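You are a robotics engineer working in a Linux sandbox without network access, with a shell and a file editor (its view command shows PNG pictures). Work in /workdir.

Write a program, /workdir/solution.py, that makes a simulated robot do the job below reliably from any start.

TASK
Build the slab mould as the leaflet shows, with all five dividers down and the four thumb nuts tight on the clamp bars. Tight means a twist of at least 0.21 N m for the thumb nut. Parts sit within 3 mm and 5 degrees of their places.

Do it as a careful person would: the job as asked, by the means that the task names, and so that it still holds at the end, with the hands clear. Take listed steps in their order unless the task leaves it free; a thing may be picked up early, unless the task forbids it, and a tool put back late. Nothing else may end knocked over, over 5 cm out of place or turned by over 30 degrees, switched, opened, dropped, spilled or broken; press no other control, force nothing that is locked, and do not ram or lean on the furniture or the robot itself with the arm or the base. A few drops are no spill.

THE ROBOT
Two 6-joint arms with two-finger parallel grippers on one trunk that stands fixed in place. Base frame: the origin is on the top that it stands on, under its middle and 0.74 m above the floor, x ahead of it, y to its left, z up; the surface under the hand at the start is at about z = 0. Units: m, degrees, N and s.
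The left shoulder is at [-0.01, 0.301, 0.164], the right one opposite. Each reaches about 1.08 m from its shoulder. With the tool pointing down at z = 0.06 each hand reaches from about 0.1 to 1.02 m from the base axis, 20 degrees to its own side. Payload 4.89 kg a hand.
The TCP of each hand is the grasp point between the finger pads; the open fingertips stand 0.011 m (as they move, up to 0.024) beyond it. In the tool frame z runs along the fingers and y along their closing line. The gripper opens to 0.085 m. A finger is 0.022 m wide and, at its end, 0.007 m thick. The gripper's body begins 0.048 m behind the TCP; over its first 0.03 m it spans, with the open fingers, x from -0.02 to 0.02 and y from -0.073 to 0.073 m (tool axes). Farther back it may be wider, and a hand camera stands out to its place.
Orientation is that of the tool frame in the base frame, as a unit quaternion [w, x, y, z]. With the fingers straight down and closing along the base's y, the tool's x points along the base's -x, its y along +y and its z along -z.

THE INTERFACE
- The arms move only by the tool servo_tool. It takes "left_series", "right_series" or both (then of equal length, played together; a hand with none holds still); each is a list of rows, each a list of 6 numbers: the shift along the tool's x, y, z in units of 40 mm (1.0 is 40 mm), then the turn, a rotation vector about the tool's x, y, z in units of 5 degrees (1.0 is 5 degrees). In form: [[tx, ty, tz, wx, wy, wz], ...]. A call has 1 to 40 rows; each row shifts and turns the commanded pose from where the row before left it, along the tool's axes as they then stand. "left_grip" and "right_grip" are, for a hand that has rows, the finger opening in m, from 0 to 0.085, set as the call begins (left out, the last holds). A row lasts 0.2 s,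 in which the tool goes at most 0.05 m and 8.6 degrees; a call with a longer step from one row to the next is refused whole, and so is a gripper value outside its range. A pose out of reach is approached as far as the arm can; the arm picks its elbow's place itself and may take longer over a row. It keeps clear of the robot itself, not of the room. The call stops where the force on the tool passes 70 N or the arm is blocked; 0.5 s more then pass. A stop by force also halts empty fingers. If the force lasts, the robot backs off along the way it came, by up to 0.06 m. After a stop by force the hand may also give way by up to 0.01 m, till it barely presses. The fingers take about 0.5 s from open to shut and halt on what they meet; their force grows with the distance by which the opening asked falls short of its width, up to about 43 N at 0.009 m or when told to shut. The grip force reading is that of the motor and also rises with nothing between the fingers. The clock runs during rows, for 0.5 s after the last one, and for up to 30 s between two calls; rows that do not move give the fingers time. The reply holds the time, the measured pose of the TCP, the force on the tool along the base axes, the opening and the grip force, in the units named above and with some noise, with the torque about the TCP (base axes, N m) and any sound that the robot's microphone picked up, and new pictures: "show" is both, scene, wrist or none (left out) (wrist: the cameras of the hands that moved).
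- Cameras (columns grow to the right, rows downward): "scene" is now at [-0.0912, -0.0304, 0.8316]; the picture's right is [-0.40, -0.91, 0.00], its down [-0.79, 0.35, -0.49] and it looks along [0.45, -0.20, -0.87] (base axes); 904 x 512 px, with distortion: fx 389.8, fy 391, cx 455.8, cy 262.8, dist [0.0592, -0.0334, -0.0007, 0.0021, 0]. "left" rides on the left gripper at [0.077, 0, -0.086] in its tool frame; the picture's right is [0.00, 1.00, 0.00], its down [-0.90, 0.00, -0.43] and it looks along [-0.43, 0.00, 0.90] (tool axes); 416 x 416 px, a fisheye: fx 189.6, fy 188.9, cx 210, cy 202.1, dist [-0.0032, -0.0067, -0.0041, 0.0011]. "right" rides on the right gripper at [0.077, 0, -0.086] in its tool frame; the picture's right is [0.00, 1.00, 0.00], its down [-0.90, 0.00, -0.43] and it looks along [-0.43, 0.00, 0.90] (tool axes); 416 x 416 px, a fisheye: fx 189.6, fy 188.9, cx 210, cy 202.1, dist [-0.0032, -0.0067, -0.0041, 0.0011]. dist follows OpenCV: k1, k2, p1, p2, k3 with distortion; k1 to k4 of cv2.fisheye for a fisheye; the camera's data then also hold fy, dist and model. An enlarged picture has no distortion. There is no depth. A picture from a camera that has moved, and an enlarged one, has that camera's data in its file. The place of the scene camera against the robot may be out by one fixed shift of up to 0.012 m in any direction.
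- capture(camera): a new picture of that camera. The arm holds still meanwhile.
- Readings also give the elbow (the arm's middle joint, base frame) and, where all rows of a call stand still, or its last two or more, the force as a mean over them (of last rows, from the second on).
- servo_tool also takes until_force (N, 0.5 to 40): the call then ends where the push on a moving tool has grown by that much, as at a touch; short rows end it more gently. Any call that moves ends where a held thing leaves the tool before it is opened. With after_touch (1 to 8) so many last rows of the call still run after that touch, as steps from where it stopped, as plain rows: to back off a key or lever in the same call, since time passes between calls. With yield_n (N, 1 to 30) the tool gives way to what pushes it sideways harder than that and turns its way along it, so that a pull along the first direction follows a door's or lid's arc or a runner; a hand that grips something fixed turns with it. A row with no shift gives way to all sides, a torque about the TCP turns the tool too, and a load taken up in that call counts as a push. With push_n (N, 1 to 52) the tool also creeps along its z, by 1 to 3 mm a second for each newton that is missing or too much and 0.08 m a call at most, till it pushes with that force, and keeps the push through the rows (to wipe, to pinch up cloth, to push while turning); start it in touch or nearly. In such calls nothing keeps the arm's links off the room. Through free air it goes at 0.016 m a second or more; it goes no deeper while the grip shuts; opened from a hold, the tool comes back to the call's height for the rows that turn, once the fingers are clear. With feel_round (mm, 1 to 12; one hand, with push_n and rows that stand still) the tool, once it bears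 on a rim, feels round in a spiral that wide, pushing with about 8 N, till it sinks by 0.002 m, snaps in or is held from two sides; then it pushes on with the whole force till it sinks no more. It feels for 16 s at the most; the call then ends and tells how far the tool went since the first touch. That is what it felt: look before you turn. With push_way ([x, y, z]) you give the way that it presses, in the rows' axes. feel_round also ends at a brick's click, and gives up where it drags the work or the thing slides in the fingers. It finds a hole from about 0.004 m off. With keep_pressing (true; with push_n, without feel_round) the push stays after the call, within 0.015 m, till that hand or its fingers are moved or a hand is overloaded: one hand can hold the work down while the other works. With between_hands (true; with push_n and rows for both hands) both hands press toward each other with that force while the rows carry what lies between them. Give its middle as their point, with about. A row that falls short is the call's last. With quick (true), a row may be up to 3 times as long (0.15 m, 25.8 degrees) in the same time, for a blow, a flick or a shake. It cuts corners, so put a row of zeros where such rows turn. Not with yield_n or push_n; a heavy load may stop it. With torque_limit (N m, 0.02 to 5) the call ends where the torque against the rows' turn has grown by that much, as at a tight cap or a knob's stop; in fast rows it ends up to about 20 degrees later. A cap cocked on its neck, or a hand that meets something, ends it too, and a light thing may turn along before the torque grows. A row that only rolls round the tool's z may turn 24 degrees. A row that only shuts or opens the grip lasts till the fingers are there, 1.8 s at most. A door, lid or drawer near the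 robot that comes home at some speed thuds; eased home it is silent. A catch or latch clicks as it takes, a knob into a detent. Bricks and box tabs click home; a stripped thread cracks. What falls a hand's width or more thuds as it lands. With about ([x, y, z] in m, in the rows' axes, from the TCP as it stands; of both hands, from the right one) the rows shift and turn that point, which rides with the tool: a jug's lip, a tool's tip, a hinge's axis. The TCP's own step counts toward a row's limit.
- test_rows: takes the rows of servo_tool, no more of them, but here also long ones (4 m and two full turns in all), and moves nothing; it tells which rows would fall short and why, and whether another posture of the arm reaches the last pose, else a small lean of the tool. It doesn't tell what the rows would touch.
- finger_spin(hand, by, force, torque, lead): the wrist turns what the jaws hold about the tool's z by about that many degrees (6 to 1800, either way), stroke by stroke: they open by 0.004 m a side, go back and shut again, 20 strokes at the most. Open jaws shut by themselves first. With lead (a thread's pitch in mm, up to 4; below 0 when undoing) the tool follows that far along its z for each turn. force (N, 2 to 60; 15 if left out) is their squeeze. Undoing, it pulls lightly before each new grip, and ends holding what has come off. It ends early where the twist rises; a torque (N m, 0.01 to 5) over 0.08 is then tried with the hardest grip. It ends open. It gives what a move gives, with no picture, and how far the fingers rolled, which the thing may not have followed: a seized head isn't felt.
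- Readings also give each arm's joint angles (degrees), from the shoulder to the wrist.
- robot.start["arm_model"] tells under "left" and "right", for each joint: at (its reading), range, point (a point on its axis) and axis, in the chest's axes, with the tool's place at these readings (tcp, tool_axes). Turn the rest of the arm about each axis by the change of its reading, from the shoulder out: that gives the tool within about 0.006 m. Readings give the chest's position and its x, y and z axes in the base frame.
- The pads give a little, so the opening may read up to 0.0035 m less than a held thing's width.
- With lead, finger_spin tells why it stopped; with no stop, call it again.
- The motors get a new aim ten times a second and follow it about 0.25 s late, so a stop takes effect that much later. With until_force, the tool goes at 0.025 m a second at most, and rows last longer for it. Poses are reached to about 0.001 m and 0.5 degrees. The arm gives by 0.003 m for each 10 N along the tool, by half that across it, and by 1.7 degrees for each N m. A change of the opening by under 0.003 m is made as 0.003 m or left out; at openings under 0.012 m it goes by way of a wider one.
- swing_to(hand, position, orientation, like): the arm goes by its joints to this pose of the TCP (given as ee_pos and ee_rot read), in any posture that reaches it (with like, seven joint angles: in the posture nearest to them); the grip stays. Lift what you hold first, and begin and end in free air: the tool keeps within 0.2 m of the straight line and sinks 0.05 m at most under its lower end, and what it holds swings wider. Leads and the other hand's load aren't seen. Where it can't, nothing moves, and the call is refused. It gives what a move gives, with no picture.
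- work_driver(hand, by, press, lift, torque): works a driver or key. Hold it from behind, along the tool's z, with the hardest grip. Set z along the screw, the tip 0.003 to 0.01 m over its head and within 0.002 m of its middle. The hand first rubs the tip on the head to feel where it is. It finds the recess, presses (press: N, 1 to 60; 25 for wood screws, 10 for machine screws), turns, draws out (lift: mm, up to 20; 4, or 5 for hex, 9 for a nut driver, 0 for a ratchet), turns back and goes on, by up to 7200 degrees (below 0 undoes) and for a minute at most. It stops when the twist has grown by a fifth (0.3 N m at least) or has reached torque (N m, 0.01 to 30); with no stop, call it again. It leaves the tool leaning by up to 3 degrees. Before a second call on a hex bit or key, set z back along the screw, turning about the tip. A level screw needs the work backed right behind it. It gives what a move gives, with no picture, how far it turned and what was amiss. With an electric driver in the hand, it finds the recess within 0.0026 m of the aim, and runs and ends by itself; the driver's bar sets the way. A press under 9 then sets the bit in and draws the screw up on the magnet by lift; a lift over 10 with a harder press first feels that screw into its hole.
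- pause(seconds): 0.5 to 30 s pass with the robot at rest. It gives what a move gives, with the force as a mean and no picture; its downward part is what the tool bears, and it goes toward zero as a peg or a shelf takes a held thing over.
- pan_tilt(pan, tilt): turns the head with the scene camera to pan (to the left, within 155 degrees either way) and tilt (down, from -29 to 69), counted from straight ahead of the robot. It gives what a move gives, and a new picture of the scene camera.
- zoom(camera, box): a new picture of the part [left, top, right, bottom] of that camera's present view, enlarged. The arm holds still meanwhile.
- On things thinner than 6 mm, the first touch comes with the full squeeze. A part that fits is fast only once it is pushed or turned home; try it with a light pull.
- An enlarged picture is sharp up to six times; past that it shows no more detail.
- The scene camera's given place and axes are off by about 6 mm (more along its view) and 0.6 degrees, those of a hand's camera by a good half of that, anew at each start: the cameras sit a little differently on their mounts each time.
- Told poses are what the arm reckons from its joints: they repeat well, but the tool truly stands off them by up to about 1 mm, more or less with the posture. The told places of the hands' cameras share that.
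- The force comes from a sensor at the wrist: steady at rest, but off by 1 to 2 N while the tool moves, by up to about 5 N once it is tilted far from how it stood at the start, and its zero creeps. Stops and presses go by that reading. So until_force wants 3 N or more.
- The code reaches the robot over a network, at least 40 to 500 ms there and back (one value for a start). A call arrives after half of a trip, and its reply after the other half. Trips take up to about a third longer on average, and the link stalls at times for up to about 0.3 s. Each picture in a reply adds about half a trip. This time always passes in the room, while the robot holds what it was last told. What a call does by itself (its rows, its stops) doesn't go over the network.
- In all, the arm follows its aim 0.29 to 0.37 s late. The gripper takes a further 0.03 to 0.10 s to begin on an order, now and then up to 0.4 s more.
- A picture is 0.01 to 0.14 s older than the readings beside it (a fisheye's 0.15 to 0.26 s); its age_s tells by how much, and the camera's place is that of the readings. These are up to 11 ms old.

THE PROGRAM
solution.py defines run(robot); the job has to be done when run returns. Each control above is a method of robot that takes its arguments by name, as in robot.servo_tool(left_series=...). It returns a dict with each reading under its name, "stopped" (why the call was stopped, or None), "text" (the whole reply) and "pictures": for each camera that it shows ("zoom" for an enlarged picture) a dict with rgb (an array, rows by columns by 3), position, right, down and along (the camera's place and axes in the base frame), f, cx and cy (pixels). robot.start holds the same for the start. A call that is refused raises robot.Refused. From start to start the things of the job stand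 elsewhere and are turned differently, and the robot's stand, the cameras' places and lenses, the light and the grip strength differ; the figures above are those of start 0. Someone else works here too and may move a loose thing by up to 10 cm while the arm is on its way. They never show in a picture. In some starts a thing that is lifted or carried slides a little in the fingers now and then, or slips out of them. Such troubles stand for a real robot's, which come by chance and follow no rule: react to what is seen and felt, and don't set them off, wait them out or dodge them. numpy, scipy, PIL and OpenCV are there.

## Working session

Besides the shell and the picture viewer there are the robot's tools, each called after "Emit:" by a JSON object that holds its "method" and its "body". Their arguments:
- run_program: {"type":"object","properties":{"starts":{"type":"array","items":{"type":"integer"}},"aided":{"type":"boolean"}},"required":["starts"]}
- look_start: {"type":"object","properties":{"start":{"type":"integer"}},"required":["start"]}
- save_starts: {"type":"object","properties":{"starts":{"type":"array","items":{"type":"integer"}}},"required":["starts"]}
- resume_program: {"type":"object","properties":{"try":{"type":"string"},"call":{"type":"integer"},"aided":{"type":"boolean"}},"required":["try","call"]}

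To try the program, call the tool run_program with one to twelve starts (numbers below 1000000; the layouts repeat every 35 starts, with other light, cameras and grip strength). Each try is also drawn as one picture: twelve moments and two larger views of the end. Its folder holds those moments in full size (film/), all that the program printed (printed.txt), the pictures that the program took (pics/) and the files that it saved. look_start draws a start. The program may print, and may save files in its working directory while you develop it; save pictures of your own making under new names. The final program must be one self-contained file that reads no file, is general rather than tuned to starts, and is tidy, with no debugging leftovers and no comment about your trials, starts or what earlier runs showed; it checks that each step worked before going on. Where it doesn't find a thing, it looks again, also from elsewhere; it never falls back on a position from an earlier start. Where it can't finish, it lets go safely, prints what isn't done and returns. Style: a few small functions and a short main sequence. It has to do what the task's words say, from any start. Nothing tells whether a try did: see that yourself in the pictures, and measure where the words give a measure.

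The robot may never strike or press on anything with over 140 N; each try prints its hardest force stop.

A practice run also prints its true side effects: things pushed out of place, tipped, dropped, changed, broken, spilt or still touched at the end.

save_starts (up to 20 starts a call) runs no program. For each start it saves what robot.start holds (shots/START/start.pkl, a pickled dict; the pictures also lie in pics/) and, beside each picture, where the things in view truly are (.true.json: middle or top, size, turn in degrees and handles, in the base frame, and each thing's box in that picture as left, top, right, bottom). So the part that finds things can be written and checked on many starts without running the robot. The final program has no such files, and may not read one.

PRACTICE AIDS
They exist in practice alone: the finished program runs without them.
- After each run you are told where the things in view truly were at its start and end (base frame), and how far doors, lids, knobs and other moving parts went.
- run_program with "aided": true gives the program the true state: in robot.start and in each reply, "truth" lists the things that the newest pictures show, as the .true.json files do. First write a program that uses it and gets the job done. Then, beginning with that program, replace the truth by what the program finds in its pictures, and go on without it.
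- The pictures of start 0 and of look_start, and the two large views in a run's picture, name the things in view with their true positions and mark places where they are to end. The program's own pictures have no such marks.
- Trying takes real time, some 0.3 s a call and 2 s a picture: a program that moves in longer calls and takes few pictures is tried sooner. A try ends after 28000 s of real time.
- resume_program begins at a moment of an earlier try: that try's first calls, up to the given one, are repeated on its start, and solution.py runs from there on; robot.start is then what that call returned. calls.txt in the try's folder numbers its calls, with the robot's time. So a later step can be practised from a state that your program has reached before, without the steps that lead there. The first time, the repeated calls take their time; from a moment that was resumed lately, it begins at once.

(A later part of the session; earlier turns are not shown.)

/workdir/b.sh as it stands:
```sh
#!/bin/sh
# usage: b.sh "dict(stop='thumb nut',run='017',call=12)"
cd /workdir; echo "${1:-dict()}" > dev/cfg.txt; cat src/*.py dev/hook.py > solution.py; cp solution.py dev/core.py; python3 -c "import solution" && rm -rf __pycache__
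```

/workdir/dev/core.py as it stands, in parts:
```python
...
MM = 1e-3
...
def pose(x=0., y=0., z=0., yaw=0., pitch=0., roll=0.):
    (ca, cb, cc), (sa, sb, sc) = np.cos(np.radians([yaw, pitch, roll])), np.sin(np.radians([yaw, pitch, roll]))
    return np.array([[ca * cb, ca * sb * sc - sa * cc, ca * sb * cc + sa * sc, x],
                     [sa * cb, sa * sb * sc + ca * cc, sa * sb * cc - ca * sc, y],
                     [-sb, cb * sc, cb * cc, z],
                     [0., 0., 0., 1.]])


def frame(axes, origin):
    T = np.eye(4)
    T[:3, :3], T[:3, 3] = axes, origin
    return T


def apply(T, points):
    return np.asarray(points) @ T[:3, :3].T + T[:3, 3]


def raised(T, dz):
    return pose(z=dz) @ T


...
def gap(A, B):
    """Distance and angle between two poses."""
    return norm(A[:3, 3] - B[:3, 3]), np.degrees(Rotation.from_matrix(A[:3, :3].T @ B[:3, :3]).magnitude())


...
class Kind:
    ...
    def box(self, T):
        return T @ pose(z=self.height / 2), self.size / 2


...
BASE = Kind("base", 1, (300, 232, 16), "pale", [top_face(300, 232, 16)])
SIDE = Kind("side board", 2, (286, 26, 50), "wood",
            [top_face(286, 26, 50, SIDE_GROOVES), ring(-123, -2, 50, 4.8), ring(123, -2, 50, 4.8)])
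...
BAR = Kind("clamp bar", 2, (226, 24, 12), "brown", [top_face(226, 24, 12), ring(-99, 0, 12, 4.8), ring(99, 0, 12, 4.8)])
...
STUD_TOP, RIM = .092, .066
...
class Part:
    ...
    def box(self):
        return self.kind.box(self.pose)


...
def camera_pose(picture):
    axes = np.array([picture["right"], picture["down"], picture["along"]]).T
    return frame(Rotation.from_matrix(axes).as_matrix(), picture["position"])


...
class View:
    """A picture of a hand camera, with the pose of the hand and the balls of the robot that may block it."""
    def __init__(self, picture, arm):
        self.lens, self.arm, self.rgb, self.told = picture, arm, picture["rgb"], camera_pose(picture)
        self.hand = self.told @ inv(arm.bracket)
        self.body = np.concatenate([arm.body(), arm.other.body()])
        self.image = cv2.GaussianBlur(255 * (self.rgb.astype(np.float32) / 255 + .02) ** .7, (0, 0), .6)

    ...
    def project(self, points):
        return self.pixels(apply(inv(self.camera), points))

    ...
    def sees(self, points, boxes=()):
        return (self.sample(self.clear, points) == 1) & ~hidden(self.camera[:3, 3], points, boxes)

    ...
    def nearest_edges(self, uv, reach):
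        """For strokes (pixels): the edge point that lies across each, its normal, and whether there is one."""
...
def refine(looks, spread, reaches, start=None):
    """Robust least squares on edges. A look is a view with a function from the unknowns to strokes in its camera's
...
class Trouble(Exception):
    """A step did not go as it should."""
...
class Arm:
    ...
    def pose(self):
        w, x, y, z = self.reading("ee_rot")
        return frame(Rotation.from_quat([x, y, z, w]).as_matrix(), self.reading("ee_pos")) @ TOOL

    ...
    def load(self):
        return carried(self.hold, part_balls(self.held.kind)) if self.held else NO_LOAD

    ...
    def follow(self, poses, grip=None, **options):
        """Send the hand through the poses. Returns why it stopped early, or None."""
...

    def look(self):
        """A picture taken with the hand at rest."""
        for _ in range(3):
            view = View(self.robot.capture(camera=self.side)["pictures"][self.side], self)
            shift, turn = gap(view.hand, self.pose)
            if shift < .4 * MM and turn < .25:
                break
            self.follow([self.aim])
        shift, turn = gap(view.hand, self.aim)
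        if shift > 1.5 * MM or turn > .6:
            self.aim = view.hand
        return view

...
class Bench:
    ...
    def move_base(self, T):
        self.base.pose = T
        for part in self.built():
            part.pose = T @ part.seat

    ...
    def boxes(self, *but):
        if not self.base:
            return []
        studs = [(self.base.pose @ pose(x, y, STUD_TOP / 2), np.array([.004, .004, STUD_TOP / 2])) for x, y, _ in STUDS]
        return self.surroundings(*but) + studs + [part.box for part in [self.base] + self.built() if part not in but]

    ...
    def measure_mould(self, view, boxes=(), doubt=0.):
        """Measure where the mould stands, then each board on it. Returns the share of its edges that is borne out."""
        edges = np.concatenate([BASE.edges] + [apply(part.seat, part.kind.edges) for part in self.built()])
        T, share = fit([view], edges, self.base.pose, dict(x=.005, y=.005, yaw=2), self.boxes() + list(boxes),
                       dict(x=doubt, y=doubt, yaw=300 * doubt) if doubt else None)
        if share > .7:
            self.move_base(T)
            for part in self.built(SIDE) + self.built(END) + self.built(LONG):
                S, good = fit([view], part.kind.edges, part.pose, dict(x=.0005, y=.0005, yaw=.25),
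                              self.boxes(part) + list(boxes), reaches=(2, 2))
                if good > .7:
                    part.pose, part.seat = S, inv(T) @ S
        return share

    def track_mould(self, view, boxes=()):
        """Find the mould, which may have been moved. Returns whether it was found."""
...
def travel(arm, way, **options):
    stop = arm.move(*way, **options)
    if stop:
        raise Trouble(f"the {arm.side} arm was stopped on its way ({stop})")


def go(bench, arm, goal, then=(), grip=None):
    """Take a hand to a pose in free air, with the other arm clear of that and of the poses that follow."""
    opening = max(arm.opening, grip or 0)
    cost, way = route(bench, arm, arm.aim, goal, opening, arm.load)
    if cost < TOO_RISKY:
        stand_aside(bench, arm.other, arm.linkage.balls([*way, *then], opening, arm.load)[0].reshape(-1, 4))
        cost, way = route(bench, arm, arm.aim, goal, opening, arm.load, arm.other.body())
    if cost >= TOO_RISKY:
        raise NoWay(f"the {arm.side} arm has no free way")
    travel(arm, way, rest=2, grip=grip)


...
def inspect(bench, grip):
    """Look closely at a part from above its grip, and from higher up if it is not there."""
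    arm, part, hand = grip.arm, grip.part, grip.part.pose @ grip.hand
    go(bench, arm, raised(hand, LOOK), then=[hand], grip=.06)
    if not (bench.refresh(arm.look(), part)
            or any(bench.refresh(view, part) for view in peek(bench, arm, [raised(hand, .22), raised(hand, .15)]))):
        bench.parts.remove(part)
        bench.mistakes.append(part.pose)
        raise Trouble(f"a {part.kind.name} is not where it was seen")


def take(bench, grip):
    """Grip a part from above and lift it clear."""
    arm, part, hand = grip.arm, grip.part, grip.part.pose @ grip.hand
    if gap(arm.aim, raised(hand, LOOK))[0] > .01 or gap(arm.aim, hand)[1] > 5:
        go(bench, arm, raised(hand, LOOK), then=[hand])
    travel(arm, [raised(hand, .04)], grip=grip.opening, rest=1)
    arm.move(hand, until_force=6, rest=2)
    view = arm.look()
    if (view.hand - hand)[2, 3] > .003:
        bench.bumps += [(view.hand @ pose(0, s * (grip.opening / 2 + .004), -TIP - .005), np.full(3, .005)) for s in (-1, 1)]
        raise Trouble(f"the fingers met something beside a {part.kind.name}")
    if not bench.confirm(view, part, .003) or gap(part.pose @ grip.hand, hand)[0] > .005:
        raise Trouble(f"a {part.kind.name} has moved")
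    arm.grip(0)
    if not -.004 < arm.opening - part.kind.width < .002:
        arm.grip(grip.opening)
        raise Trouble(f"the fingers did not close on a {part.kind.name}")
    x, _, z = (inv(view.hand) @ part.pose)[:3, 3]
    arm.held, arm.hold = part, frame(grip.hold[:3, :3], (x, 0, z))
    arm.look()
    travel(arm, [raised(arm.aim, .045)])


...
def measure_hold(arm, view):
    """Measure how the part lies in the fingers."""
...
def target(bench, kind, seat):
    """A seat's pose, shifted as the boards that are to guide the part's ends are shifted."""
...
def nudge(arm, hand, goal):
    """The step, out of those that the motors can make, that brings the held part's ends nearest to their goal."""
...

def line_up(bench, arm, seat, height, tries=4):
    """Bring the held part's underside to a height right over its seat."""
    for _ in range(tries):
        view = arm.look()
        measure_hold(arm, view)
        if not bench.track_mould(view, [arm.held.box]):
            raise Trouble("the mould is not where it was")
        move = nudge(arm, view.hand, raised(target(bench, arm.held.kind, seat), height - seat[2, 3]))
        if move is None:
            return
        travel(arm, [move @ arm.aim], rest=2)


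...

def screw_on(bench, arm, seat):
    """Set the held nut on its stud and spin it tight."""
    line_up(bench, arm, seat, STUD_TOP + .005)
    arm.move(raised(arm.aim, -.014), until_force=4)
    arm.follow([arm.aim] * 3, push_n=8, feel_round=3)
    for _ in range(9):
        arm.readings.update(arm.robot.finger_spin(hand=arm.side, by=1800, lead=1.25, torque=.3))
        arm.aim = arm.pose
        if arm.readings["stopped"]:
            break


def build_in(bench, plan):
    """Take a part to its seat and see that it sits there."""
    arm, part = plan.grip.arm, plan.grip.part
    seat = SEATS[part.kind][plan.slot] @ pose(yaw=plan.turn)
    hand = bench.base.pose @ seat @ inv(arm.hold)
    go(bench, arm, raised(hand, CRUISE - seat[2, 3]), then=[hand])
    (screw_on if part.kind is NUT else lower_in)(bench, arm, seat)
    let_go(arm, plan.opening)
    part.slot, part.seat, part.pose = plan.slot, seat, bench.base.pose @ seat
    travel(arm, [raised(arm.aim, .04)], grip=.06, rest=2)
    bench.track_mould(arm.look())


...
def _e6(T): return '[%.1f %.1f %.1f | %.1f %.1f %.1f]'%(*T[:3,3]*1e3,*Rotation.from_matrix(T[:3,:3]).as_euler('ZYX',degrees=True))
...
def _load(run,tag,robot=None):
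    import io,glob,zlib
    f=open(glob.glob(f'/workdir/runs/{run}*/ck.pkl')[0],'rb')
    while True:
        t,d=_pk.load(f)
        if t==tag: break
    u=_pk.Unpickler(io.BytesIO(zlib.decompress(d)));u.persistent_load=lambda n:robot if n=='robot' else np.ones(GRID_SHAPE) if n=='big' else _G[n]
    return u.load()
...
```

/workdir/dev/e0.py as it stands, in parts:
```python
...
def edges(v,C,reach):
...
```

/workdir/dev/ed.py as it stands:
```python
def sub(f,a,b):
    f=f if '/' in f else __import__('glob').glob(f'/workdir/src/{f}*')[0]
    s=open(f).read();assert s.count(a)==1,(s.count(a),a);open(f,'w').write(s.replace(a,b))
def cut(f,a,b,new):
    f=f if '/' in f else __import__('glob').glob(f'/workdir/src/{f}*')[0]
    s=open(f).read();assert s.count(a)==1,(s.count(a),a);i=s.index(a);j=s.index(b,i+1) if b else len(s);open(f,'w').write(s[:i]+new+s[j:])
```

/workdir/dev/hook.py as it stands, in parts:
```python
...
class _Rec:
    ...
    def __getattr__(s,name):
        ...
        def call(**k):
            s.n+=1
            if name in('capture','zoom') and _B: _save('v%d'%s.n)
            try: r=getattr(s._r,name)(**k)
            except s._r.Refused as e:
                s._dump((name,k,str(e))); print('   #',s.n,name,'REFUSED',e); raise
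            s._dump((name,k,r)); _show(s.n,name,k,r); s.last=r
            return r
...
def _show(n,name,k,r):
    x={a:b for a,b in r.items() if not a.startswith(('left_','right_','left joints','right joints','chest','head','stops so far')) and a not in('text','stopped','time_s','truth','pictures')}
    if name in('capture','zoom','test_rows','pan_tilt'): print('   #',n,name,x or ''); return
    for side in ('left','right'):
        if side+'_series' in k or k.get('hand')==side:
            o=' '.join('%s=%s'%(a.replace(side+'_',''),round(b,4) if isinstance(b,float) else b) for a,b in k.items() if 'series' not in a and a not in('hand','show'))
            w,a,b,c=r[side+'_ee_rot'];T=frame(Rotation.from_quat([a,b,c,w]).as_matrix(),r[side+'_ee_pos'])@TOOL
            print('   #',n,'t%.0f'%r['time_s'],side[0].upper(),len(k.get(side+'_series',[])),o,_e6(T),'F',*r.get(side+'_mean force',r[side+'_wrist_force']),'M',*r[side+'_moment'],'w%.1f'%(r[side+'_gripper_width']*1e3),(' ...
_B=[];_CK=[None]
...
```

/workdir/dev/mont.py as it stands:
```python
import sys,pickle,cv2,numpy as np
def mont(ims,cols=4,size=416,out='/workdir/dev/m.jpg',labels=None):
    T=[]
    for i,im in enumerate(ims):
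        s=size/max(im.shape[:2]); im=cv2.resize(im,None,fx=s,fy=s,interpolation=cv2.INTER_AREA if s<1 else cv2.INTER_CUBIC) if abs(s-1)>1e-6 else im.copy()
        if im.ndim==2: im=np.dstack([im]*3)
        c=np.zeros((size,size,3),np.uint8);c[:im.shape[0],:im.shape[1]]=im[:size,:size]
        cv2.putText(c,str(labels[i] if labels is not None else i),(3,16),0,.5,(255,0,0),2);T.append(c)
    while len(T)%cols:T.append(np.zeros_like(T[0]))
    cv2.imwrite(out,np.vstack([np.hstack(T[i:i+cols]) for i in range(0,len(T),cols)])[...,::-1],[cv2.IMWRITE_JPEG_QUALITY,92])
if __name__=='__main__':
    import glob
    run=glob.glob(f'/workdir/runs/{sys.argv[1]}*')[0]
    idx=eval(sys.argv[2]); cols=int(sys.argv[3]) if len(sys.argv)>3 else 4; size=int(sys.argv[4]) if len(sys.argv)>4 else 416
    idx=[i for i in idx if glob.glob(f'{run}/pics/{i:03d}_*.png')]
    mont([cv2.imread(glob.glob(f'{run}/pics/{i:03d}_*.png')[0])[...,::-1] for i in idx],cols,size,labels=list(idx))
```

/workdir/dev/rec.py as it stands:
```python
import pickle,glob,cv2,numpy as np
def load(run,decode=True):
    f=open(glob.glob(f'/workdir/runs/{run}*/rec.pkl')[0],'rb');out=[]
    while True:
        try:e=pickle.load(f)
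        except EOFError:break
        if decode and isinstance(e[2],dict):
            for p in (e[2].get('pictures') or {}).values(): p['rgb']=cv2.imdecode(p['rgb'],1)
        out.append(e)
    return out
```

```bash
cd /workdir && grep -A8 "^  room" runs/017*/o.txt | cut -c1-220; grep -v "capture\|[LR] 1  \[" runs/018*/o.txt | cut -c1-190 | head -120
```

```text
  room [591.4 -101.3 130.0 | 1.0 30.0 0.0] [686.4 -99.6 130.0 | 1.0 -8.7 -0.0] [1244.0 0.0 0.0 | 0.0 0.0 0.0] [0.0 -1194.7 0.0 | 0.0 0.0 0.0]
  base [316.4 -153.6 0.0 | 87.2 0.0 0.0] clutter 1926
  stock side board [305.7 129.3 0.0 | -179.4 0.0 0.0] [356.5 47.6 0.0 | -0.2 0.0 0.0]
  stock end board [365.1 186.7 0.0 | -2.5 0.0 0.0] [270.3 255.0 0.0 | -178.4 0.0 0.0]
  stock long divider [366.4 -382.7 6.0 | -1.4 0.0 0.0] [367.8 -355.5 6.0 | -1.6 0.0 0.0]
  stock cross divider [363.8 -481.8 6.0 | -1.6 0.0 0.0] [365.4 -421.4 6.0 | -1.6 0.0 0.0] [364.2 -453.6 6.0 | -2.0 0.0 0.0]
  stock clamp bar [329.3 -545.2 0.0 | -5.2 0.0 0.0] [299.5 -649.1 0.0 | -0.4 0.0 0.0]
  stock thumb nut [491.5 -471.5 0.0 | -0.0 0.0 0.0] [534.4 -387.4 0.0 | -0.0 0.0 0.0] [553.4 241.9 0.0 | -0.0 0.0 0.0] [544.9 180.5 0.0 | -0.0 0.0 0.0]
===== side board call 65 t 83.5 cpu 27
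===== side board call 65 t 83.5 cpu 0
> inspect grip 0.2 left side board[356.5 47.6 0.0 | -0.2 0.0 0.0] hand[0.0 0.0 53.0 | 0.0 0.0 0.0] o40
   # 66 t86 L 8 grip=0.06 [357.2 48.1 137.9 | -0.1 -0.0 -0.1] F 0.12 0.03 0.31 M 0.0 0.02 0.04 w60.4  
      confirm side board[305.5 130.8 0.0 | -179.3 0.0 0.0] 0.99
      confirm side board[356.1 49.0 0.0 | -0.2 0.0 0.0] 0.99
> take grip 0.2 left side board[356.1 49.0 0.0 | -0.2 0.0 0.0] hand[0.0 0.0 53.0 | 0.0 0.0 0.0] o40
   # 73 t92 L 2 grip=0.04 [356.8 49.4 93.0 | -0.1 -0.0 -0.1] F 0.4 -0.1 0.4 M -0.01 0.07 0.01 w40.4  
   # 74 t95 L 3 until_force=6 [356.7 49.0 53.6 | -0.1 -0.0 -0.1] F 0.12 -0.22 0.44 M 0.04 0.02 0.0 w40.4  
      confirm side board[355.6 49.0 0.0 | -0.1 0.0 0.0] 1.00
   # 76 t97 L 1 grip=0.0 [356.6 49.1 53.7 | -0.1 -0.0 -0.1] F -0.06 -0.02 1.08 M 0.02 0.0 0.03 w26.0  
> build_in plan 0.4 slot1 turn0 grip 0.2 left side board[355.6 49.0 0.0 | -0.1 0.0 0.0] hand[0.0 0.0 53.0 | 0.0 0.0 0.0] o40
   # 79 t100 R 2  [455.1 -274.3 380.4 | -0.1 -0.1 -0.5] F 0.8 0.1 0.0 M 0.01 0.12 0.01 w85.2  
   # 80 t104 L 17  [220.0 -148.9 179.0 | -92.9 -0.2 0.1] F 0.13 -0.18 -1.84 M 0.03 0.01 0.01 w26.0  
      hold [-0.9 -0.7 -52.6 | -0.1 0.0 0.0] 0.98
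      mould 1.00 [316.9 -153.9 0.0 | 87.2 0.0 0.0]
      err [-1.1 1.9 29.0 | -0.3 -0.0 0.2]
   # 87 t110 L 3  [218.0 -149.4 149.6 | -92.4 -0.2 0.1] F 0.32 -0.65 -2.45 M 0.05 0.06 0.0 w26.0  
      hold [-0.9 -0.8 -52.5 | -0.1 0.0 -0.0] 0.97
      mould 1.00 [317.4 -153.8 0.0 | 87.2 0.0 0.0]
      err [-0.3 -0.5 0.0 | 0.2 -0.1 0.2]
   # 94 t116 L 3  [218.0 -149.4 149.7 | -92.4 -0.2 0.1] F 0.23 -0.24 -2.09 M 0.03 0.09 0.0 w26.0  
   # 95 t117 L 3 until_force=5 [218.0 -149.5 143.7 | -92.4 -0.2 0.1] F 0.15 -0.25 -1.94 M 0.06 0.01 0.02 w26.0  
   # 102 t123 L 3 until_force=5 [217.8 -149.7 139.2 | -92.4 -0.2 0.1] F 0.21 -0.42 -1.83 M 0.06 0.08 0.02 w26.0  
   # 109 t129 L 3 until_force=5 [217.8 -149.4 135.6 | -92.4 -0.2 0.1] F 0.38 -0.27 -1.68 M -0.03 0.11 0.0 w26.0  
   # 116 t137 L 4 until_force=5 [217.4 -149.9 72.4 | -92.4 -0.2 0.1] F 0.59 -0.26 -1.81 M 0.03 0.08 0.0 w26.0  
   # 123 t143 L 3 until_force=5 [217.3 -149.9 69.7 | -92.4 -0.2 0.1] F -0.7 2.37 6.99 M -0.01 0.07 0.02 w26.0 STOP the force on the tool changed by as much as was asked EXTRA {'stopped in ro
   # 130 t148 L 1 grip=0.04 [217.3 -150.0 70.0 | -92.4 -0.2 0.1] F 0.23 -0.15 -0.1 M 0.0 0.08 0.01 w39.6  
   # 132 t151 L 3 grip=0.06 [217.1 -149.8 154.6 | -92.4 -0.2 0.1] F -0.16 0.26 0.46 M -0.04 0.0 0.01 w60.7  
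      mould 0.93 [316.1 -153.7 0.0 | 87.4 0.0 0.0] s1(-0.1 -0.3 0.0)
===== side board call 138 t 155.2 cpu 2
> inspect grip 0.2 left side board[305.5 130.8 0.0 | -179.3 0.0 0.0] hand[0.0 0.0 53.0 | 180.0 0.0 0.0] o40
   # 139 t159 L 15 grip=0.06 [302.8 130.8 137.9 | 0.6 0.2 0.0] F 0.25 -0.06 0.24 M -0.01 0.03 0.01 w60.7  
      confirm end board[366.0 188.1 0.0 | -2.3 0.0 0.0] 0.92
      confirm end board[270.4 256.5 0.0 | -178.3 0.0 0.0] 1.00
      confirm side board[305.6 129.8 0.0 | -179.3 0.0 0.0] 0.97
> take grip 0.2 left side board[305.6 129.8 0.0 | -179.3 0.0 0.0] hand[0.0 0.0 53.0 | 180.0 0.0 0.0] o40
   # 146 t165 L 2 grip=0.04 [306.1 129.6 92.6 | 0.6 0.2 0.0] F 0.1 -0.1 0.5 M 0.01 0.03 0.01 w39.6  
   # 147 t168 L 3 until_force=6 [306.4 129.5 53.4 | 0.6 0.2 0.0] F 0.16 -0.15 0.25 M -0.03 0.05 0.01 w39.6  
      confirm side board[305.5 130.0 0.0 | -179.4 0.0 0.0] 1.00
   # 149 t170 L 1 grip=0.0 [306.2 129.5 53.4 | 0.6 -0.2 -0.1] F -0.05 0.06 0.6 M 0.03 0.2 -0.05 w26.0  
> build_in plan 0.5 slot0 turn0 grip 0.2 left side board[305.5 130.0 0.0 | -179.4 0.0 0.0] hand[0.0 0.0 53.0 | 180.0 0.0 0.0] o40
   # 157 t177 R 2  [473.4 -345.2 380.5 | -10.0 -0.1 0.0] F 0.3 0.7 0.4 M -0.08 0.04 0.0 w85.2  
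   # 158 t181 L 17  [413.5 -158.4 178.5 | -92.4 -0.1 0.1] F 0.23 -0.18 -1.87 M -0.01 0.02 0.01 w26.0  
      hold [-0.8 -0.7 -52.0 | 180.0 -0.2 0.0] 1.00
      mould 1.00 [314.4 -153.4 0.0 | 87.3 0.0 0.0] s1(0.0 -0.3 -0.0)
      err [0.3 -4.1 29.7 | 0.3 -0.1 -0.2]
   # 165 t187 L 3  [409.4 -159.1 149.0 | -92.9 -0.1 0.1] F 0.38 -0.37 -2.11 M -0.02 0.03 0.02 w26.0  
      hold [-0.8 -0.7 -51.9 | 180.0 -0.2 0.0] 1.00
      mould 1.00 [314.7 -153.4 0.0 | 87.3 0.0 0.0] s1(-0.0 -0.3 -0.0)
      err [-0.2 0.2 -0.2 | -0.2 -0.2 -0.2]
   # 172 t193 L 3  [409.4 -159.1 149.0 | -92.9 -0.1 0.1] F 0.22 0.01 -1.46 M 0.03 0.01 0.01 w26.0  
   # 173 t194 L 3 until_force=5 [409.8 -158.9 144.7 | -93.0 -0.2 0.3] F 0.47 0.27 2.15 M 0.25 0.01 0.01 w26.0  
   # 180 t200 L 3 until_force=5 [409.7 -158.0 141.1 | -93.0 -0.3 0.2] F 0.05 3.69 3.83 M 0.02 0.03 -0.02 w26.0 STOP the force on the tool changed by as much as was asked EXTRA {'stopped in r
   # 187 t206 L 3  [409.7 -157.9 149.1 | -93.0 -0.4 0.3] F 0.09 0.02 -2.09 M 0.03 0.06 0.0 w26.0  
      hold [-0.2 -0.7 -53.4 | 179.9 0.2 0.0] 0.96
      mould 1.00 [314.5 -153.4 0.0 | 87.2 0.0 0.0] s1(0.0 -0.3 0.0)
      err [0.1 -0.4 -1.5 | -0.4 0.5 -0.3]
   # 194 t212 L 3  [409.6 -158.8 149.7 | -92.4 0.2 -0.2] F 0.14 -0.03 -2.13 M 0.02 0.06 0.0 w26.0  
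      hold [-0.5 -0.8 -53.7 | 179.9 0.5 0.0] 1.00
      mould 1.00 [314.6 -153.4 0.0 | 87.2 0.0 0.0] s1(0.1 -0.3 0.0)
      err [-0.2 0.4 -1.1 | 0.1 0.3 0.1]
   # 201 t218 L 3  [410.5 -159.1 150.1 | -92.4 0.2 -0.2] F 0.23 -0.05 -2.2 M 0.02 0.06 0.03 w26.0  
   # 202 t219 L 3 until_force=5 [410.6 -158.7 145.0 | -92.6 0.3 -0.2] F 0.91 0.12 -1.1 M 0.07 0.01 -0.07 w26.0  
   # 209 t225 L 3 until_force=5 [410.7 -158.8 141.2 | -92.6 0.2 -0.2] F 0.91 0.17 -1.8 M 0.0 0.06 -0.03 w26.0  
   # 216 t231 L 3 until_force=5 [411.0 -158.9 137.1 | -92.4 0.2 -0.2] F 0.91 -0.11 -1.88 M 0.03 0.06 -0.02 w26.0  
   # 223 t237 L 4 until_force=5 [410.6 -159.6 119.2 | -92.6 0.4 -0.1] F 2.5 -2.4 -5.4 M 0.01 -0.02 0.0 w26.0 STOP the force on the tool changed by as much as was asked EXTRA {'stopped in row
   # 230 t243 L 3  [410.8 -158.7 151.7 | -92.3 0.4 0.1] F -0.51 0.51 -11.47 M 0.05 -0.82 0.02 w27.1  
      hold [-3.5 -1.5 -51.9 | 179.8 0.3 -0.0] 0.63
      mould 0.76 [319.6 -150.0 0.0 | 88.6 0.0 0.0] s1(0.4 0.1 -0.1)
      mould 0.77 [319.6 -149.3 0.0 | 88.8 0.0 0.0] s1(0.8 0.2 -0.3)
      err [-3.6 4.3 2.2 | -1.4 0.1 0.1]
   # 237 t249 L 3  [415.4 -155.5 149.3 | -91.1 0.2 -0.6] F 0.04 -0.3 -10.24 M 0.04 -0.63 0.14 w27.1  
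      hold [-3.5 -1.7 -51.0 | 179.7 0.3 -0.0] 0.69
      mould 0.72 [322.8 -147.3 0.0 | 90.0 0.0 0.0] s1(1.2 0.5 -0.4)
      mould 0.77 [323.0 -146.9 0.0 | 90.3 0.0 0.0] s1(1.3 1.0 -0.5)
      err [-5.2 4.3 1.2 | -1.9 0.0 0.7]
   # 244 t255 L 3  [419.7 -150.2 148.8 | -89.5 0.2 -0.7] F 0.01 -0.18 -8.69 M -0.03 -0.21 -0.13 w27.1  
      hold [-2.1 -1.7 -49.2 | 179.6 -0.2 -0.0] 0.75
      mould 0.81 [324.4 -145.2 0.0 | 91.3 0.0 0.0] s1(1.4 0.5 -0.8)
      err [-4.8 1.6 2.6 | -1.1 -0.6 0.6]
   # 251 t260 L 3  [421.1 -145.8 146.6 | -88.2 -0.5 0.3] F 2.72 -1.81 -7.09 M 0.1 -0.28 0.1 w26.4  
      hold [-1.8 -0.8 -47.9 | -179.9 -0.6 -0.0] 0.83
      mould 0.85 [325.5 -143.0 0.0 | 92.3 0.0 0.0] s1(1.5 0.4 -1.1)
      err [-5.1 -0.4 1.6 | -0.4 -0.1 -0.4]
   # 258 t266 L 3  [420.8 -140.7 144.5 | -87.4 -0.3 -0.0] F 2.69 -2.43 -7.02 M 0.06 -0.23 0.18 w26.4  
   # 259 t268 L 3  [420.7 -140.7 144.7 | -87.4 -0.3 -0.0] F 3.37 -1.26 -6.72 M 0.05 -0.22 0.17 w26.4  
   # 260 t269 L 3 until_force=5 [421.4 -140.5 143.5 | -87.6 -0.2 -0.3] F 6.16 -0.73 -3.97 M 0.19 -0.43 0.05 w26.0 STOP the force on the tool changed by as much as was asked EXTRA {'stopped i
   # 267 t275 L 3  [420.5 -141.3 144.1 | -87.7 -0.4 -0.3] F 2.28 -1.08 -7.52 M 0.16 -0.33 0.2 w26.0  
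      hold [-0.6 -0.8 -47.9 | -179.9 -1.0 -0.0] 0.83
      mould 0.95 [323.4 -140.0 0.0 | 93.2 0.0 0.0] s1(1.3 0.4 -1.2)
      err [-6.3 -1.5 -0.9 | -0.8 -0.7 0.2]
   # 274 t281 L 3  [419.1 -134.5 145.7 | -86.7 -1.0 0.3] F 2.99 -2.61 -7.0 M 0.22 -0.3 0.27 w26.0  
      hold [-1.0 -0.8 -47.7 | -179.9 -1.4 -0.0] 0.84
      mould 0.93 [322.5 -135.1 0.0 | 94.3 0.0 0.0] s1(1.2 0.3 -1.3)
      err [-6.6 -1.3 0.6 | -0.9 -0.5 -0.3]
   # 281 t287 L 3  [417.5 -128.4 144.7 | -85.7 -1.6 0.1] F 3.0 -2.84 -6.71 M 0.25 -0.23 0.3 w26.0  
      hold [-1.0 -0.7 -47.5 | -179.8 -1.8 -0.0] 0.80
      mould 0.94 [320.7 -130.3 0.0 | 95.3 0.0 0.0] s1(1.1 0.3 -1.3)
      err [-7.0 -1.1 -0.1 | -0.8 -0.4 -0.1]
   # 288 t293 L 3  [415.7 -120.4 144.0 | -84.7 -2.1 -0.3] F 2.83 -2.28 -6.8 M 0.2 -0.19 0.26 w26.0  
      hold [-1.3 -0.9 -47.3 | -179.9 -2.2 -0.0] 0.81
      mould 0.93 [318.7 -125.1 0.0 | 96.3 0.0 0.0] s1(1.0 0.3 -1.4)
      err [-6.6 -1.2 -0.5 | -0.9 -0.2 0.2]
   # 295 t298 L 3  [413.3 -114.1 145.4 | -83.7 -2.1 0.0] F 3.07 -2.76 -5.93 M 0.02 -0.15 0.31 w26.0  
   # 296 t300 L 3  [413.1 -114.1 146.2 | -83.7 -2.0 0.2] F 3.11 -2.19 -5.99 M 0.05 -0.16 0.29 w26.0  
   # 297 t301 L 3 until_force=5 [414.1 -114.4 142.4 | -84.1 -2.0 -1.0] F 5.52 -0.39 -4.78 M 0.07 -0.14 0.14 w26.0 STOP the force on the tool changed by as much as was asked EXTRA {'stopped i
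   # 304 t307 L 3  [412.3 -114.7 145.1 | -84.0 -1.9 0.1] F -2.6 1.28 -7.93 M 0.07 0.25 -0.18 w26.0  
      hold [-1.3 -0.7 -47.4 | 179.9 -2.7 0.0] 0.87
      mould 0.94 [314.9 -121.0 0.0 | 97.2 0.0 0.0] s1(0.9 0.2 -1.4)
      err [-6.8 -2.2 0.9 | -1.3 -0.9 -0.2]
   # 311 t313 L 3  [411.6 -109.0 145.4 | -82.2 -3.3 0.4] F 3.22 -0.66 -5.35 M -0.08 -0.1 -0.03 w26.0  
      hold [-2.5 -0.5 -46.4 | -180.0 -3.2 -0.0] 0.72
      mould 0.94 [315.8 -117.9 0.0 | 98.7 0.0 0.0] s1(1.2 0.3 -1.5)
      err [-5.9 -1.3 1.5 | -0.9 0.0 -0.4]
   # 318 t319 L 3  [410.0 -103.6 145.2 | -81.0 -3.1 -0.3] F 2.38 -1.46 -6.0 M -0.04 -0.17 0.1 w26.0  
      hold [-1.9 -0.3 -47.1 | -179.8 -3.6 -0.0] 0.75
      mould 0.96 [313.2 -114.6 0.0 | 99.9 0.0 0.0] s1(1.2 0.3 -1.5)
      err [-6.6 -1.7 0.8 | -0.7 -0.5 0.3]
   # 325 t325 L 3  [407.2 -96.3 143.7 | -80.4 -3.7 0.3] F 3.2 -2.39 -5.6 M 0.12 -0.1 0.31 w26.0  
      hold [-2.1 -0.3 -47.1 | -179.7 -4.0 -0.0] 0.75
```

```bash
cd /workdir/dev && cat > rv.py <<'E'
from core import *
from core import _load,_e6
from rec import load
from mont import mont
np.set_printoptions(precision=3,suppress=True,linewidth=170)
_R={}
def calls(run):
    if run not in _R:
        R=load(run,False);n=R[0][1].get('call',0);_R[run]={n+i:e for i,e in enumerate(R)}
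    return _R[run]
def view(run,n):
    name,k,r=calls(run)[n];b=_load(run,'v%d'%n);a=[a for a in b.arms if a.side==k['camera']][0]
    p=dict(list(r['pictures'].values())[0]);p['rgb']=cv2.imdecode(p['rgb'],1)
    return b,a,View(p,a)
def draw(v,items,s=2):
    im=cv2.resize(v.rgb,None,fx=s,fy=s,interpolation=cv2.INTER_CUBIC)
    for P,c in items:
        for u in v.project(P): cv2.circle(im,tuple(np.int32(np.clip((u+.5)*s-.5,-1e4,1e4)*8)),7,c,-1,cv2.LINE_AA,3)
    return im
def overlay(b,v,s=2):
    I=[]
    for p in [b.base]+b.parts:
        P=apply(p.pose,p.kind.edges[:,2]);I.append((P[v.sees(P,b.boxes(p))],(255,0,0) if p.seat is not None or p is b.base else (0,255,0)))
    return draw(v,I,s)
E
cat > t.py <<'E'
from rv import *
C=calls('017');print(C[2][2].keys())
for n in (2,4,11,15,29,31,36,38,46,48,53,55,60,62):
    b,a,v=view('017',n);print(n,a.side,_e6(inv(a.pose)@v.told),_e6(inv(a.pose)@v.hand),v.lens['age_s'])
print([_e6(a.bracket) for a in b.arms])
for ns in((34-1,36,42),(50,57,64),(46,53,60)):
    V=[view('017',n) for n in ns];bench,arm,_=V[0];views=[v for *_,v in V];base=bench.base.pose
    for v in views:v.arm=arm
    for it in range(3):
        looks = [(view_, lambda x, camera=view_.camera, edges=BASE.edges[view_.sees(apply(base, BASE.edges[:, 2]), bench.boxes(bench.base))]:
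              apply(inv(camera @ pose(*x[:6])) @ base @ pose(x[6], x[7], 0, x[8]), edges)) for view_ in views]
        x, good = refine(looks, [.004] * 3 + [.4] * 3 + [.005, .005, 2], (12, 8, 5, 3, 2, 2) if it==0 else (3,2,2))
        arm.mount=arm.mount@pose(*x[:6]);base=base@pose(x[6],x[7],0,x[8]);print(_e6(arm.mount),_e6(base),good.mean(),len(good))
E
python3 t.py; grep mount ../runs/017*/o.txt
```

```text
dict_keys(['stopped', 'text', 'taken', 'pictures'])
  mount [2.9 1.7 -1.5 | -0.4 0.2 0.2] [315.4 -152.4 0.0 | 87.5 0.0 0.0]
  mount [2.2 2.7 -5.0 | 0.1 -0.0 -0.3] [316.4 -153.6 0.0 | 87.2 0.0 0.0]Traceback (most recent call last):
  File "/workdir/dev/t.py", line 4, in <module>
    b,a,v=view('017',n);print(n,a.side,_e6(inv(a.pose)@v.told),_e6(inv(a.pose)@v.hand),v.lens['age_s'])
                                       ^^^
NameError: name '_e6' is not defined
```

```bash
cd /workdir/dev && sed -i 's/^from core import _load,_e6/from core import _load,_e6 as e6/' rv.py && sed -i 's/_e6/e6/g' t.py && python3 t.py
```

```text
dict_keys(['stopped', 'text', 'taken', 'pictures'])
2 left [-75.8 -1.4 86.0 | 90.0 0.1 154.5] [-0.3 -0.2 -0.3 | -0.0 0.1 -0.0] 0.222
4 left [-75.8 -1.4 86.0 | 90.0 0.1 154.5] [-0.3 -0.2 -0.3 | -0.0 0.1 -0.0] 0.219
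11 left [-75.5 -1.4 86.0 | 90.0 0.1 154.5] [-0.0 -0.2 -0.3 | -0.0 0.1 -0.0] 0.236
15 left [-75.3 -1.4 86.1 | 90.1 0.0 154.5] [0.2 -0.1 -0.2 | 0.0 0.1 0.0] 0.227
29 right [-76.0 -0.5 85.2 | 90.0 -0.1 154.4] [0.7 0.5 0.3 | -0.0 -0.0 0.1] 0.23
31 right [-76.0 -0.6 85.1 | 90.0 -0.1 154.4] [0.6 0.5 0.2 | -0.0 -0.0 0.1] 0.217
36 right [-76.9 -0.7 84.8 | 90.0 0.0 154.5] [-0.3 0.1 -0.0 | -0.0 -0.0 -0.0] 0.217
38 right [-77.6 -0.1 84.7 | 90.0 0.0 154.6] [-1.1 0.8 -0.2 | 0.0 0.1 0.0] 0.224
46 left [-76.8 1.5 85.7 | 90.0 -0.1 154.4] [-1.1 3.1 -0.5 | -0.0 0.0 0.1] 0.232
48 left [-76.6 1.5 85.7 | 90.1 -0.1 154.4] [-0.9 3.0 -0.5 | 0.0 0.0 0.1] 0.22
53 left [-75.1 0.1 86.0 | 90.0 -0.0 154.5] [0.5 1.4 -0.2 | -0.0 0.1 0.0] 0.227
55 left [-75.2 0.2 86.0 | 90.0 -0.0 154.5] [0.4 1.5 -0.2 | -0.0 0.1 0.0] 0.227
60 left [-76.6 -1.6 86.1 | 90.0 -0.0 154.5] [-0.9 -0.3 -0.1 | -0.1 0.0 0.1] 0.228
62 left [-76.6 -1.8 86.2 | 90.1 -0.0 154.5] [-0.9 -0.3 0.0 | 0.1 0.0 0.1] 0.229
['[-75.7 -1.3 86.1 | 90.0 0.0 154.4]', '[-76.6 -0.9 84.9 | 90.0 0.0 154.5]']
[2.9 1.7 -1.5 | -0.5 0.2 0.2] [315.4 -152.4 0.0 | 87.5 0.0 0.0] 1.0 431
[2.8 2.0 -1.4 | -0.6 0.2 0.2] [315.4 -152.4 0.0 | 87.6 0.0 0.0] 0.9976580796252927 427
[2.7 2.2 -1.3 | -0.6 0.2 0.3] [315.4 -152.4 0.0 | 87.6 0.0 0.0] 0.9976580796252927 427
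[2.2 2.7 -5.0 | 0.1 -0.0 -0.3] [316.4 -153.6 0.0 | 87.2 0.0 0.0] 1.0 435
[2.2 2.6 -5.0 | 0.1 -0.0 -0.3] [316.4 -153.6 0.0 | 87.2 0.0 0.0] 1.0 438
[2.3 2.6 -5.0 | 0.1 -0.1 -0.3] [316.4 -153.6 0.0 | 87.2 0.0 0.0] 1.0 437
[2.2 2.8 -5.0 | 0.0 0.0 -0.3] [316.4 -153.6 0.0 | 87.3 0.0 0.0] 1.0 435
[2.2 2.8 -5.0 | 0.0 -0.0 -0.3] [316.4 -153.6 0.0 | 87.2 0.0 0.0] 1.0 439
[2.2 2.8 -5.0 | 0.0 -0.0 -0.3] [316.4 -153.6 0.0 | 87.2 0.0 0.0] 1.0 439
```

```bash
cd /workdir/dev && cat > t.py <<'E'
from rv import *
V=[view('017',n) for n in (50,57,64)]+[view('018',n) for n in (86,93,137,164,171) for n in [n if calls('018')[n][0]=='capture' else n-1]]
arm=V[3][1];base=V[3][0].base.pose;m0=arm.mount.copy()
for b,a,v in V: v.arm=arm; v.t0=v.told.copy()
def ed(b,a,v):
    bx=b.boxes(b.base)+([a.held.kind.box(v.hand@a.hold)] if a.held else [])
    return BASE.edges[v.sees(apply(base,BASE.edges[:,2]),[(T,h+.002) for T,h in bx])]
def report(B):
    for b,a,v in V:
        E=ed(b,a,v);uv=v.project(apply(B,E));p,n,ok=v.nearest_edges(uv,3);r=((p-uv[:,2])*n).sum(1)
        out=np.sign(((uv[:,2]-v.project(apply(B,E[:,2]*[.9,.9,1])))*n).sum(1));r*=out
        S=[(abs(E[:,2,k]-s)<1e-6) for k,s in((0,-.15),(0,.15),(1,-.116),(1,.116))]
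        print('  ',e6(inv(B)@v.camera)[:22],*['%5.2f(%.2f,%2d)'%(np.median(r[s]),np.std(r[s]),s.sum()) if s.any() else '      -       ' for s in S])
report(base)
for mode in ('told','ee'):
  for b,a,v in V:
    v.told=v.t0.copy()
    if mode=='ee': v.told[:3,3]=apply(a.pose,[-.077,0,.086])
  for free in (0,1):
    arm.mount=m0
    looks=[(v,lambda x,c=v.camera,E=ed(b,a,v):apply(inv(c@pose(*x[:6]))@base@pose(x[6],x[7],0,x[8]),E*[1+x[9],1+x[10],1])) for b,a,v in V]
    x,g=refine(looks,[.004]*3+[.4]*3+[.005,.005,2]+[.02*free+1e-6]*2,(4,3,2,2));arm.mount=m0@pose(*x[:6]);B=base@pose(x[6],x[7],0,x[8])
    print(mode,e6(arm.mount),e6(B),(1+x[9:])*[300,232],g.mean())
    if free: report(B@np.diag([1+x[9],1+x[10],1,1]))
for b,a,v in V: v.told=v.t0
arm.mount=m0
mont([overlay(V[i][0],V[i][2]) for i in (4,7)],2,832)
E
python3 t.py
```

```text
   [-2.8 -55.2 291.4 | -1 -0.08(0.08,32) -0.05(0.04,31) -0.09(0.08,42) -0.02(0.04,36)
   [8.0 54.5 252.0 | -53.  0.05(0.07,32)  0.19(0.07,32)  0.01(0.09,36) -0.08(0.10,40)
   [2.9 44.1 311.4 | 27.0  0.10(0.10,32) -0.03(0.05,32) -0.07(0.10,36) -0.03(0.05,39)
   [75.5 93.3 270.3 | -90  0.09(0.09,15) -0.09(0.07,25)  0.24(0.07,38)       -       
   [75.0 95.7 241.2 | -89  0.28(0.11, 8) -0.04(0.09,26)  0.43(0.07,38)       -       
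   [74.8 96.5 245.8 | -89  0.19(0.10,11) -0.06(0.08,28)  0.32(0.11,38) -0.53(0.28,43)
   [75.3 -99.6 270.4 | -8 -0.06(0.11,10)  0.07(0.09,24)       -              -       
   [74.8 -96.3 240.4 | -9  0.06(0.09, 3)  0.03(0.09,24)       -              -       
told [2.1 2.9 -4.8 | 0.1 -0.0 -0.2] [316.5 -153.7 0.0 | 87.2 0.0 0.0] [300. 232.] 1.0
told [2.2 2.9 -3.4 | 0.0 -0.0 -0.2] [316.4 -153.7 0.0 | 87.3 0.0 0.0] [298.427 230.547] 1.0
   [-3.4 -55.0 290.0 | -1 -0.03(0.10,32) -0.09(0.05,31) -0.01(0.07,42)  0.02(0.04,36)
   [7.6 54.3 250.6 | -53.  0.04(0.07,32)  0.04(0.04,32) -0.09(0.07,36)  0.01(0.09,40)
   [3.5 43.7 310.0 | 27.0  0.06(0.08,32)  0.07(0.05,32)  0.04(0.11,36) -0.01(0.04,39)
   [75.2 93.7 268.9 | -90 -0.13(0.09,15) -0.02(0.07,25) -0.02(0.05,38)       -       
   [74.7 96.2 239.8 | -89  0.01(0.10, 8) -0.02(0.09,26)  0.10(0.07,38)       -       
   [74.5 97.0 244.4 | -89 -0.09(0.07,10) -0.01(0.07,28) -0.01(0.08,38) -0.06(0.26,43)
   [74.8 -100.4 269.0 | - -0.15(0.11, 9)  0.06(0.09,23)       -              -       
   [74.3 -97.1 239.0 | -9 -0.06(0.11, 3) -0.04(0.06,22)       -              -       
ee [2.2 3.0 -4.8 | 0.1 -0.1 -0.2] [315.5 -152.4 0.0 | 87.2 0.0 0.0] [300. 232.] 1.0
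ee [2.3 2.9 -4.0 | 0.1 -0.0 -0.2] [315.4 -152.4 0.0 | 87.2 0.0 0.0] [299.187 231.231] 1.0
   [-3.2 -55.3 291.0 | -1  0.01(0.09,32)  0.02(0.04,31)  0.07(0.06,42)  0.04(0.04,35)
   [7.8 54.4 251.2 | -53.  0.04(0.07,32)  0.09(0.05,32) -0.11(0.08,36)  0.04(0.10,40)
   [3.5 43.8 310.5 | 27.0 -0.03(0.09,32)  0.03(0.05,32) -0.04(0.10,36) -0.07(0.04,39)
   [75.5 93.5 269.5 | -90 -0.14(0.08,15)  0.03(0.07,25) -0.02(0.06,38)       -       
   [74.9 96.1 240.3 | -89  0.00(0.10, 8)  0.02(0.09,26)  0.07(0.06,38)       -       
   [74.5 97.0 245.1 | -89  0.09(0.06,10) -0.13(0.08,28)  0.01(0.09,38) -0.05(0.26,43)
   [75.1 -100.3 269.3 | - -0.28(0.10, 9)  0.08(0.09,24)       -              -       
   [74.2 -96.9 239.8 | -9  0.19(0.11, 3) -0.16(0.07,24)       -              -       
```

View /workdir/dev/m.jpg

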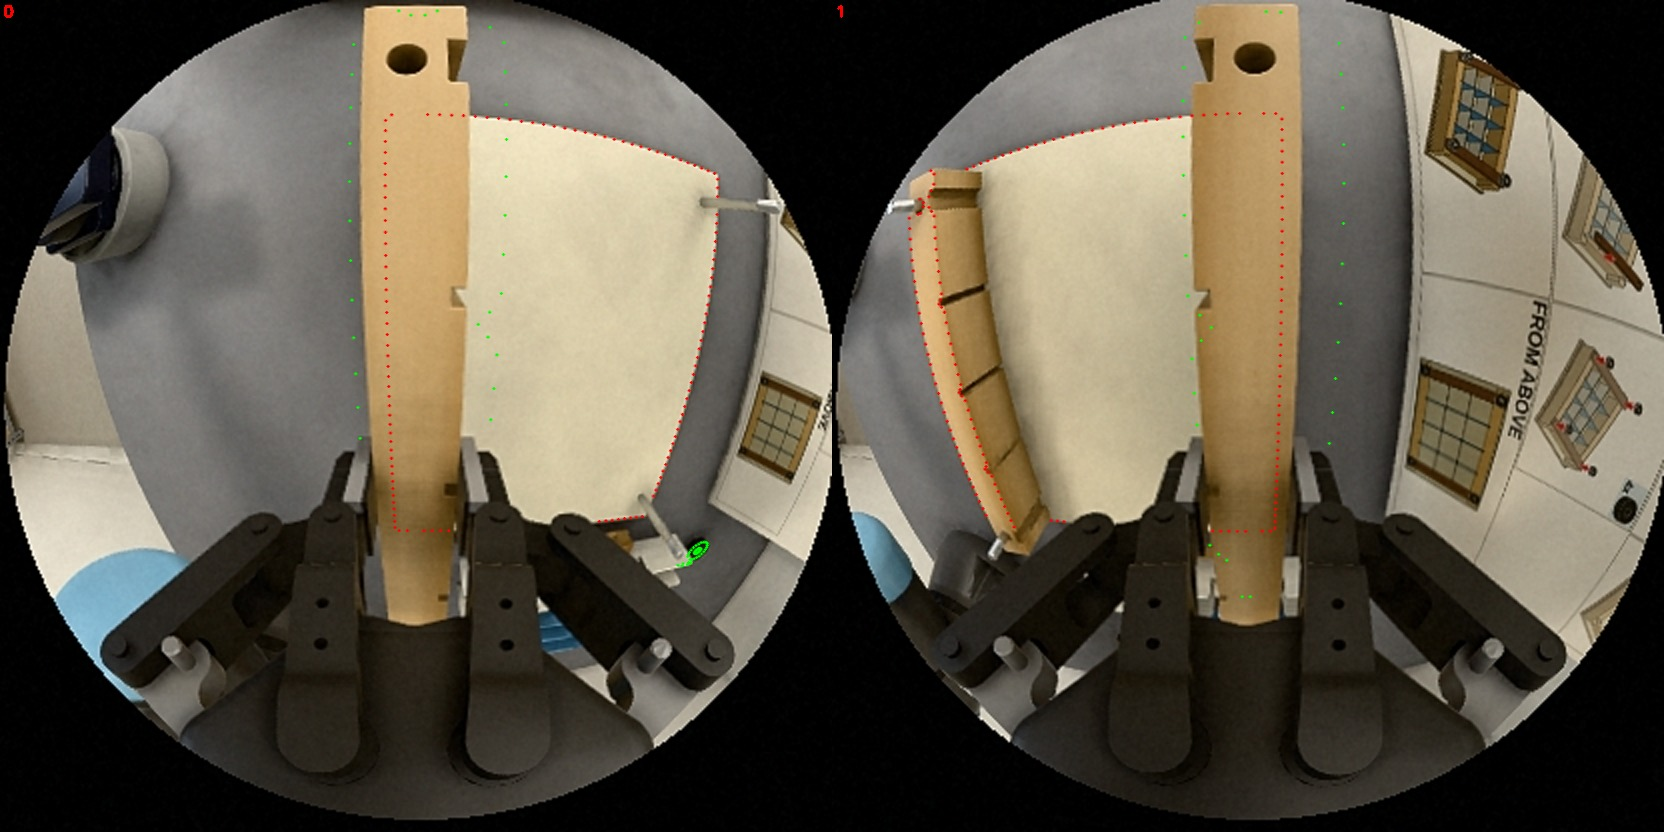

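```bash
cd /workdir && python3 - <<'E'
import sys;sys.path.insert(0,'/workdir/dev')
from ed import *
sub('20','''        self.lens, self.arm, self.rgb, self.told = picture, arm, picture["rgb"], camera_pose(picture)
        self.hand = self.told @ inv(arm.bracket)
''','''        self.lens, self.arm, self.rgb = picture, arm, picture["rgb"]
        self.hand = frame((camera_pose(picture) @ inv(arm.bracket))[:3, :3], arm.pose[:3, 3])
        self.told = self.hand @ arm.bracket
''')
cut('30','    def look(self)','        shift, turn = gap(view.hand, self.aim)','''    def look(self):
        """A picture taken with the hand at rest."""
        self.follow([self.aim], show="wrist")
        view = View(self.readings["pictures"][self.side], self)
''')
sub('40','travel(arm, way, rest=2, grip=grip)','travel(arm, way, grip=grip)')
sub('35','dict(x=.005, y=.005, yaw=2), self.boxes()','dict(x=.005, y=.005, z=.0005, yaw=2), self.boxes()')
sub('35','''                    part.pose, part.seat = S, inv(T) @ S
''','''                    part.seat = inv(T) @ S
            self.move_base(raised(T, -T[2, 3]))
''')
sub('50','grip=.06, rest=2)','grip=.06)')
sub('50','arm.move(hand, until_force=6, rest=2)','arm.move(hand, until_force=6)')
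cut('50','def line_up','def screw_on','''def line_up(bench, arm, seat, height):
    """Look from beside the seat, then bring the held part's underside to a height right over it."""
    above = raised(seat, STUD_TOP + .012 - seat[2, 3])
    beside = min((above @ pose(y=y) for y in (-.03, .03)), key=lambda T: norm(T[:2, 3]))
    travel(arm, [bench.base.pose @ beside @ inv(arm.hold)])
    view = arm.look()
    measure_hold(arm, view)
    if not bench.track_mould(view, [arm.held.box]):
        raise Trouble("the mould is not where it was")
    goal = raised(target(bench, arm.held.kind, seat), height - seat[2, 3])
    for _ in range(4):
        move = nudge(arm, view.hand, goal)
        if move is None:
            return
        travel(arm, [move @ arm.aim])
        view = arm.look()
        measure_hold(arm, view)


def lower_in(bench, arm, seat):
    """Lower the held part into its grooves or over its studs."""
    kind = arm.held.kind
    entry = STUD_TOP if kind in (SIDE, BAR) else RIM
    for x, y, yaw in [(0, 0, 0), (0, 0, 0), (0, 1, 0), (0, -1, 0)]:
        line_up(bench, arm, seat, entry + .005)
        top = arm.aim @ pose(x * MM, y * MM, 0, yaw)
        above = (arm.pose @ arm.hold)[2, 3]
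        arm.move(top, rest=2)
        for z, force in ((entry - .003, 5), (entry - .009, 8), (seat[2, 3] + .004, 15), (seat[2, 3] - .003, 6)):
            stop = arm.move(raised(top, z - above), until_force=force, rest=2)
            if stop:
                break
        arm.look()
        if (arm.pose @ arm.hold - seat)[2, 3] < .002:
            return
        travel(arm, [top], until_force=8)
    raise Trouble(f"a {kind.name} does not go down")


''')
sub('/workdir/dev/hook.py',"if name in('capture','zoom') and _B","if (name in('capture','zoom') or 'show' in k) and _B")
sub('/workdir/dev/hook.py',"'stops so far'))","'stops so far','stopped in'))")
sub('/workdir/dev/hook.py',"a not in('hand','show'))","a not in('hand',)).replace('show=wrist','LOOK')")
sub('/workdir/dev/hook.py',"r['stopped'].split('): ')[-1].split(';')[0][:70]","r['stopped'].split('): ')[-1].split(';')[0][:70].replace('the force on the tool changed by as much as was asked','touch')")
sub('/workdir/dev/rv.py',"a.side==k['camera']","a.side==k.get('camera',list(r['pictures'])[0])")
E
./b.sh "dict(stop='thumb nut')"
```

```text
(no output)
```

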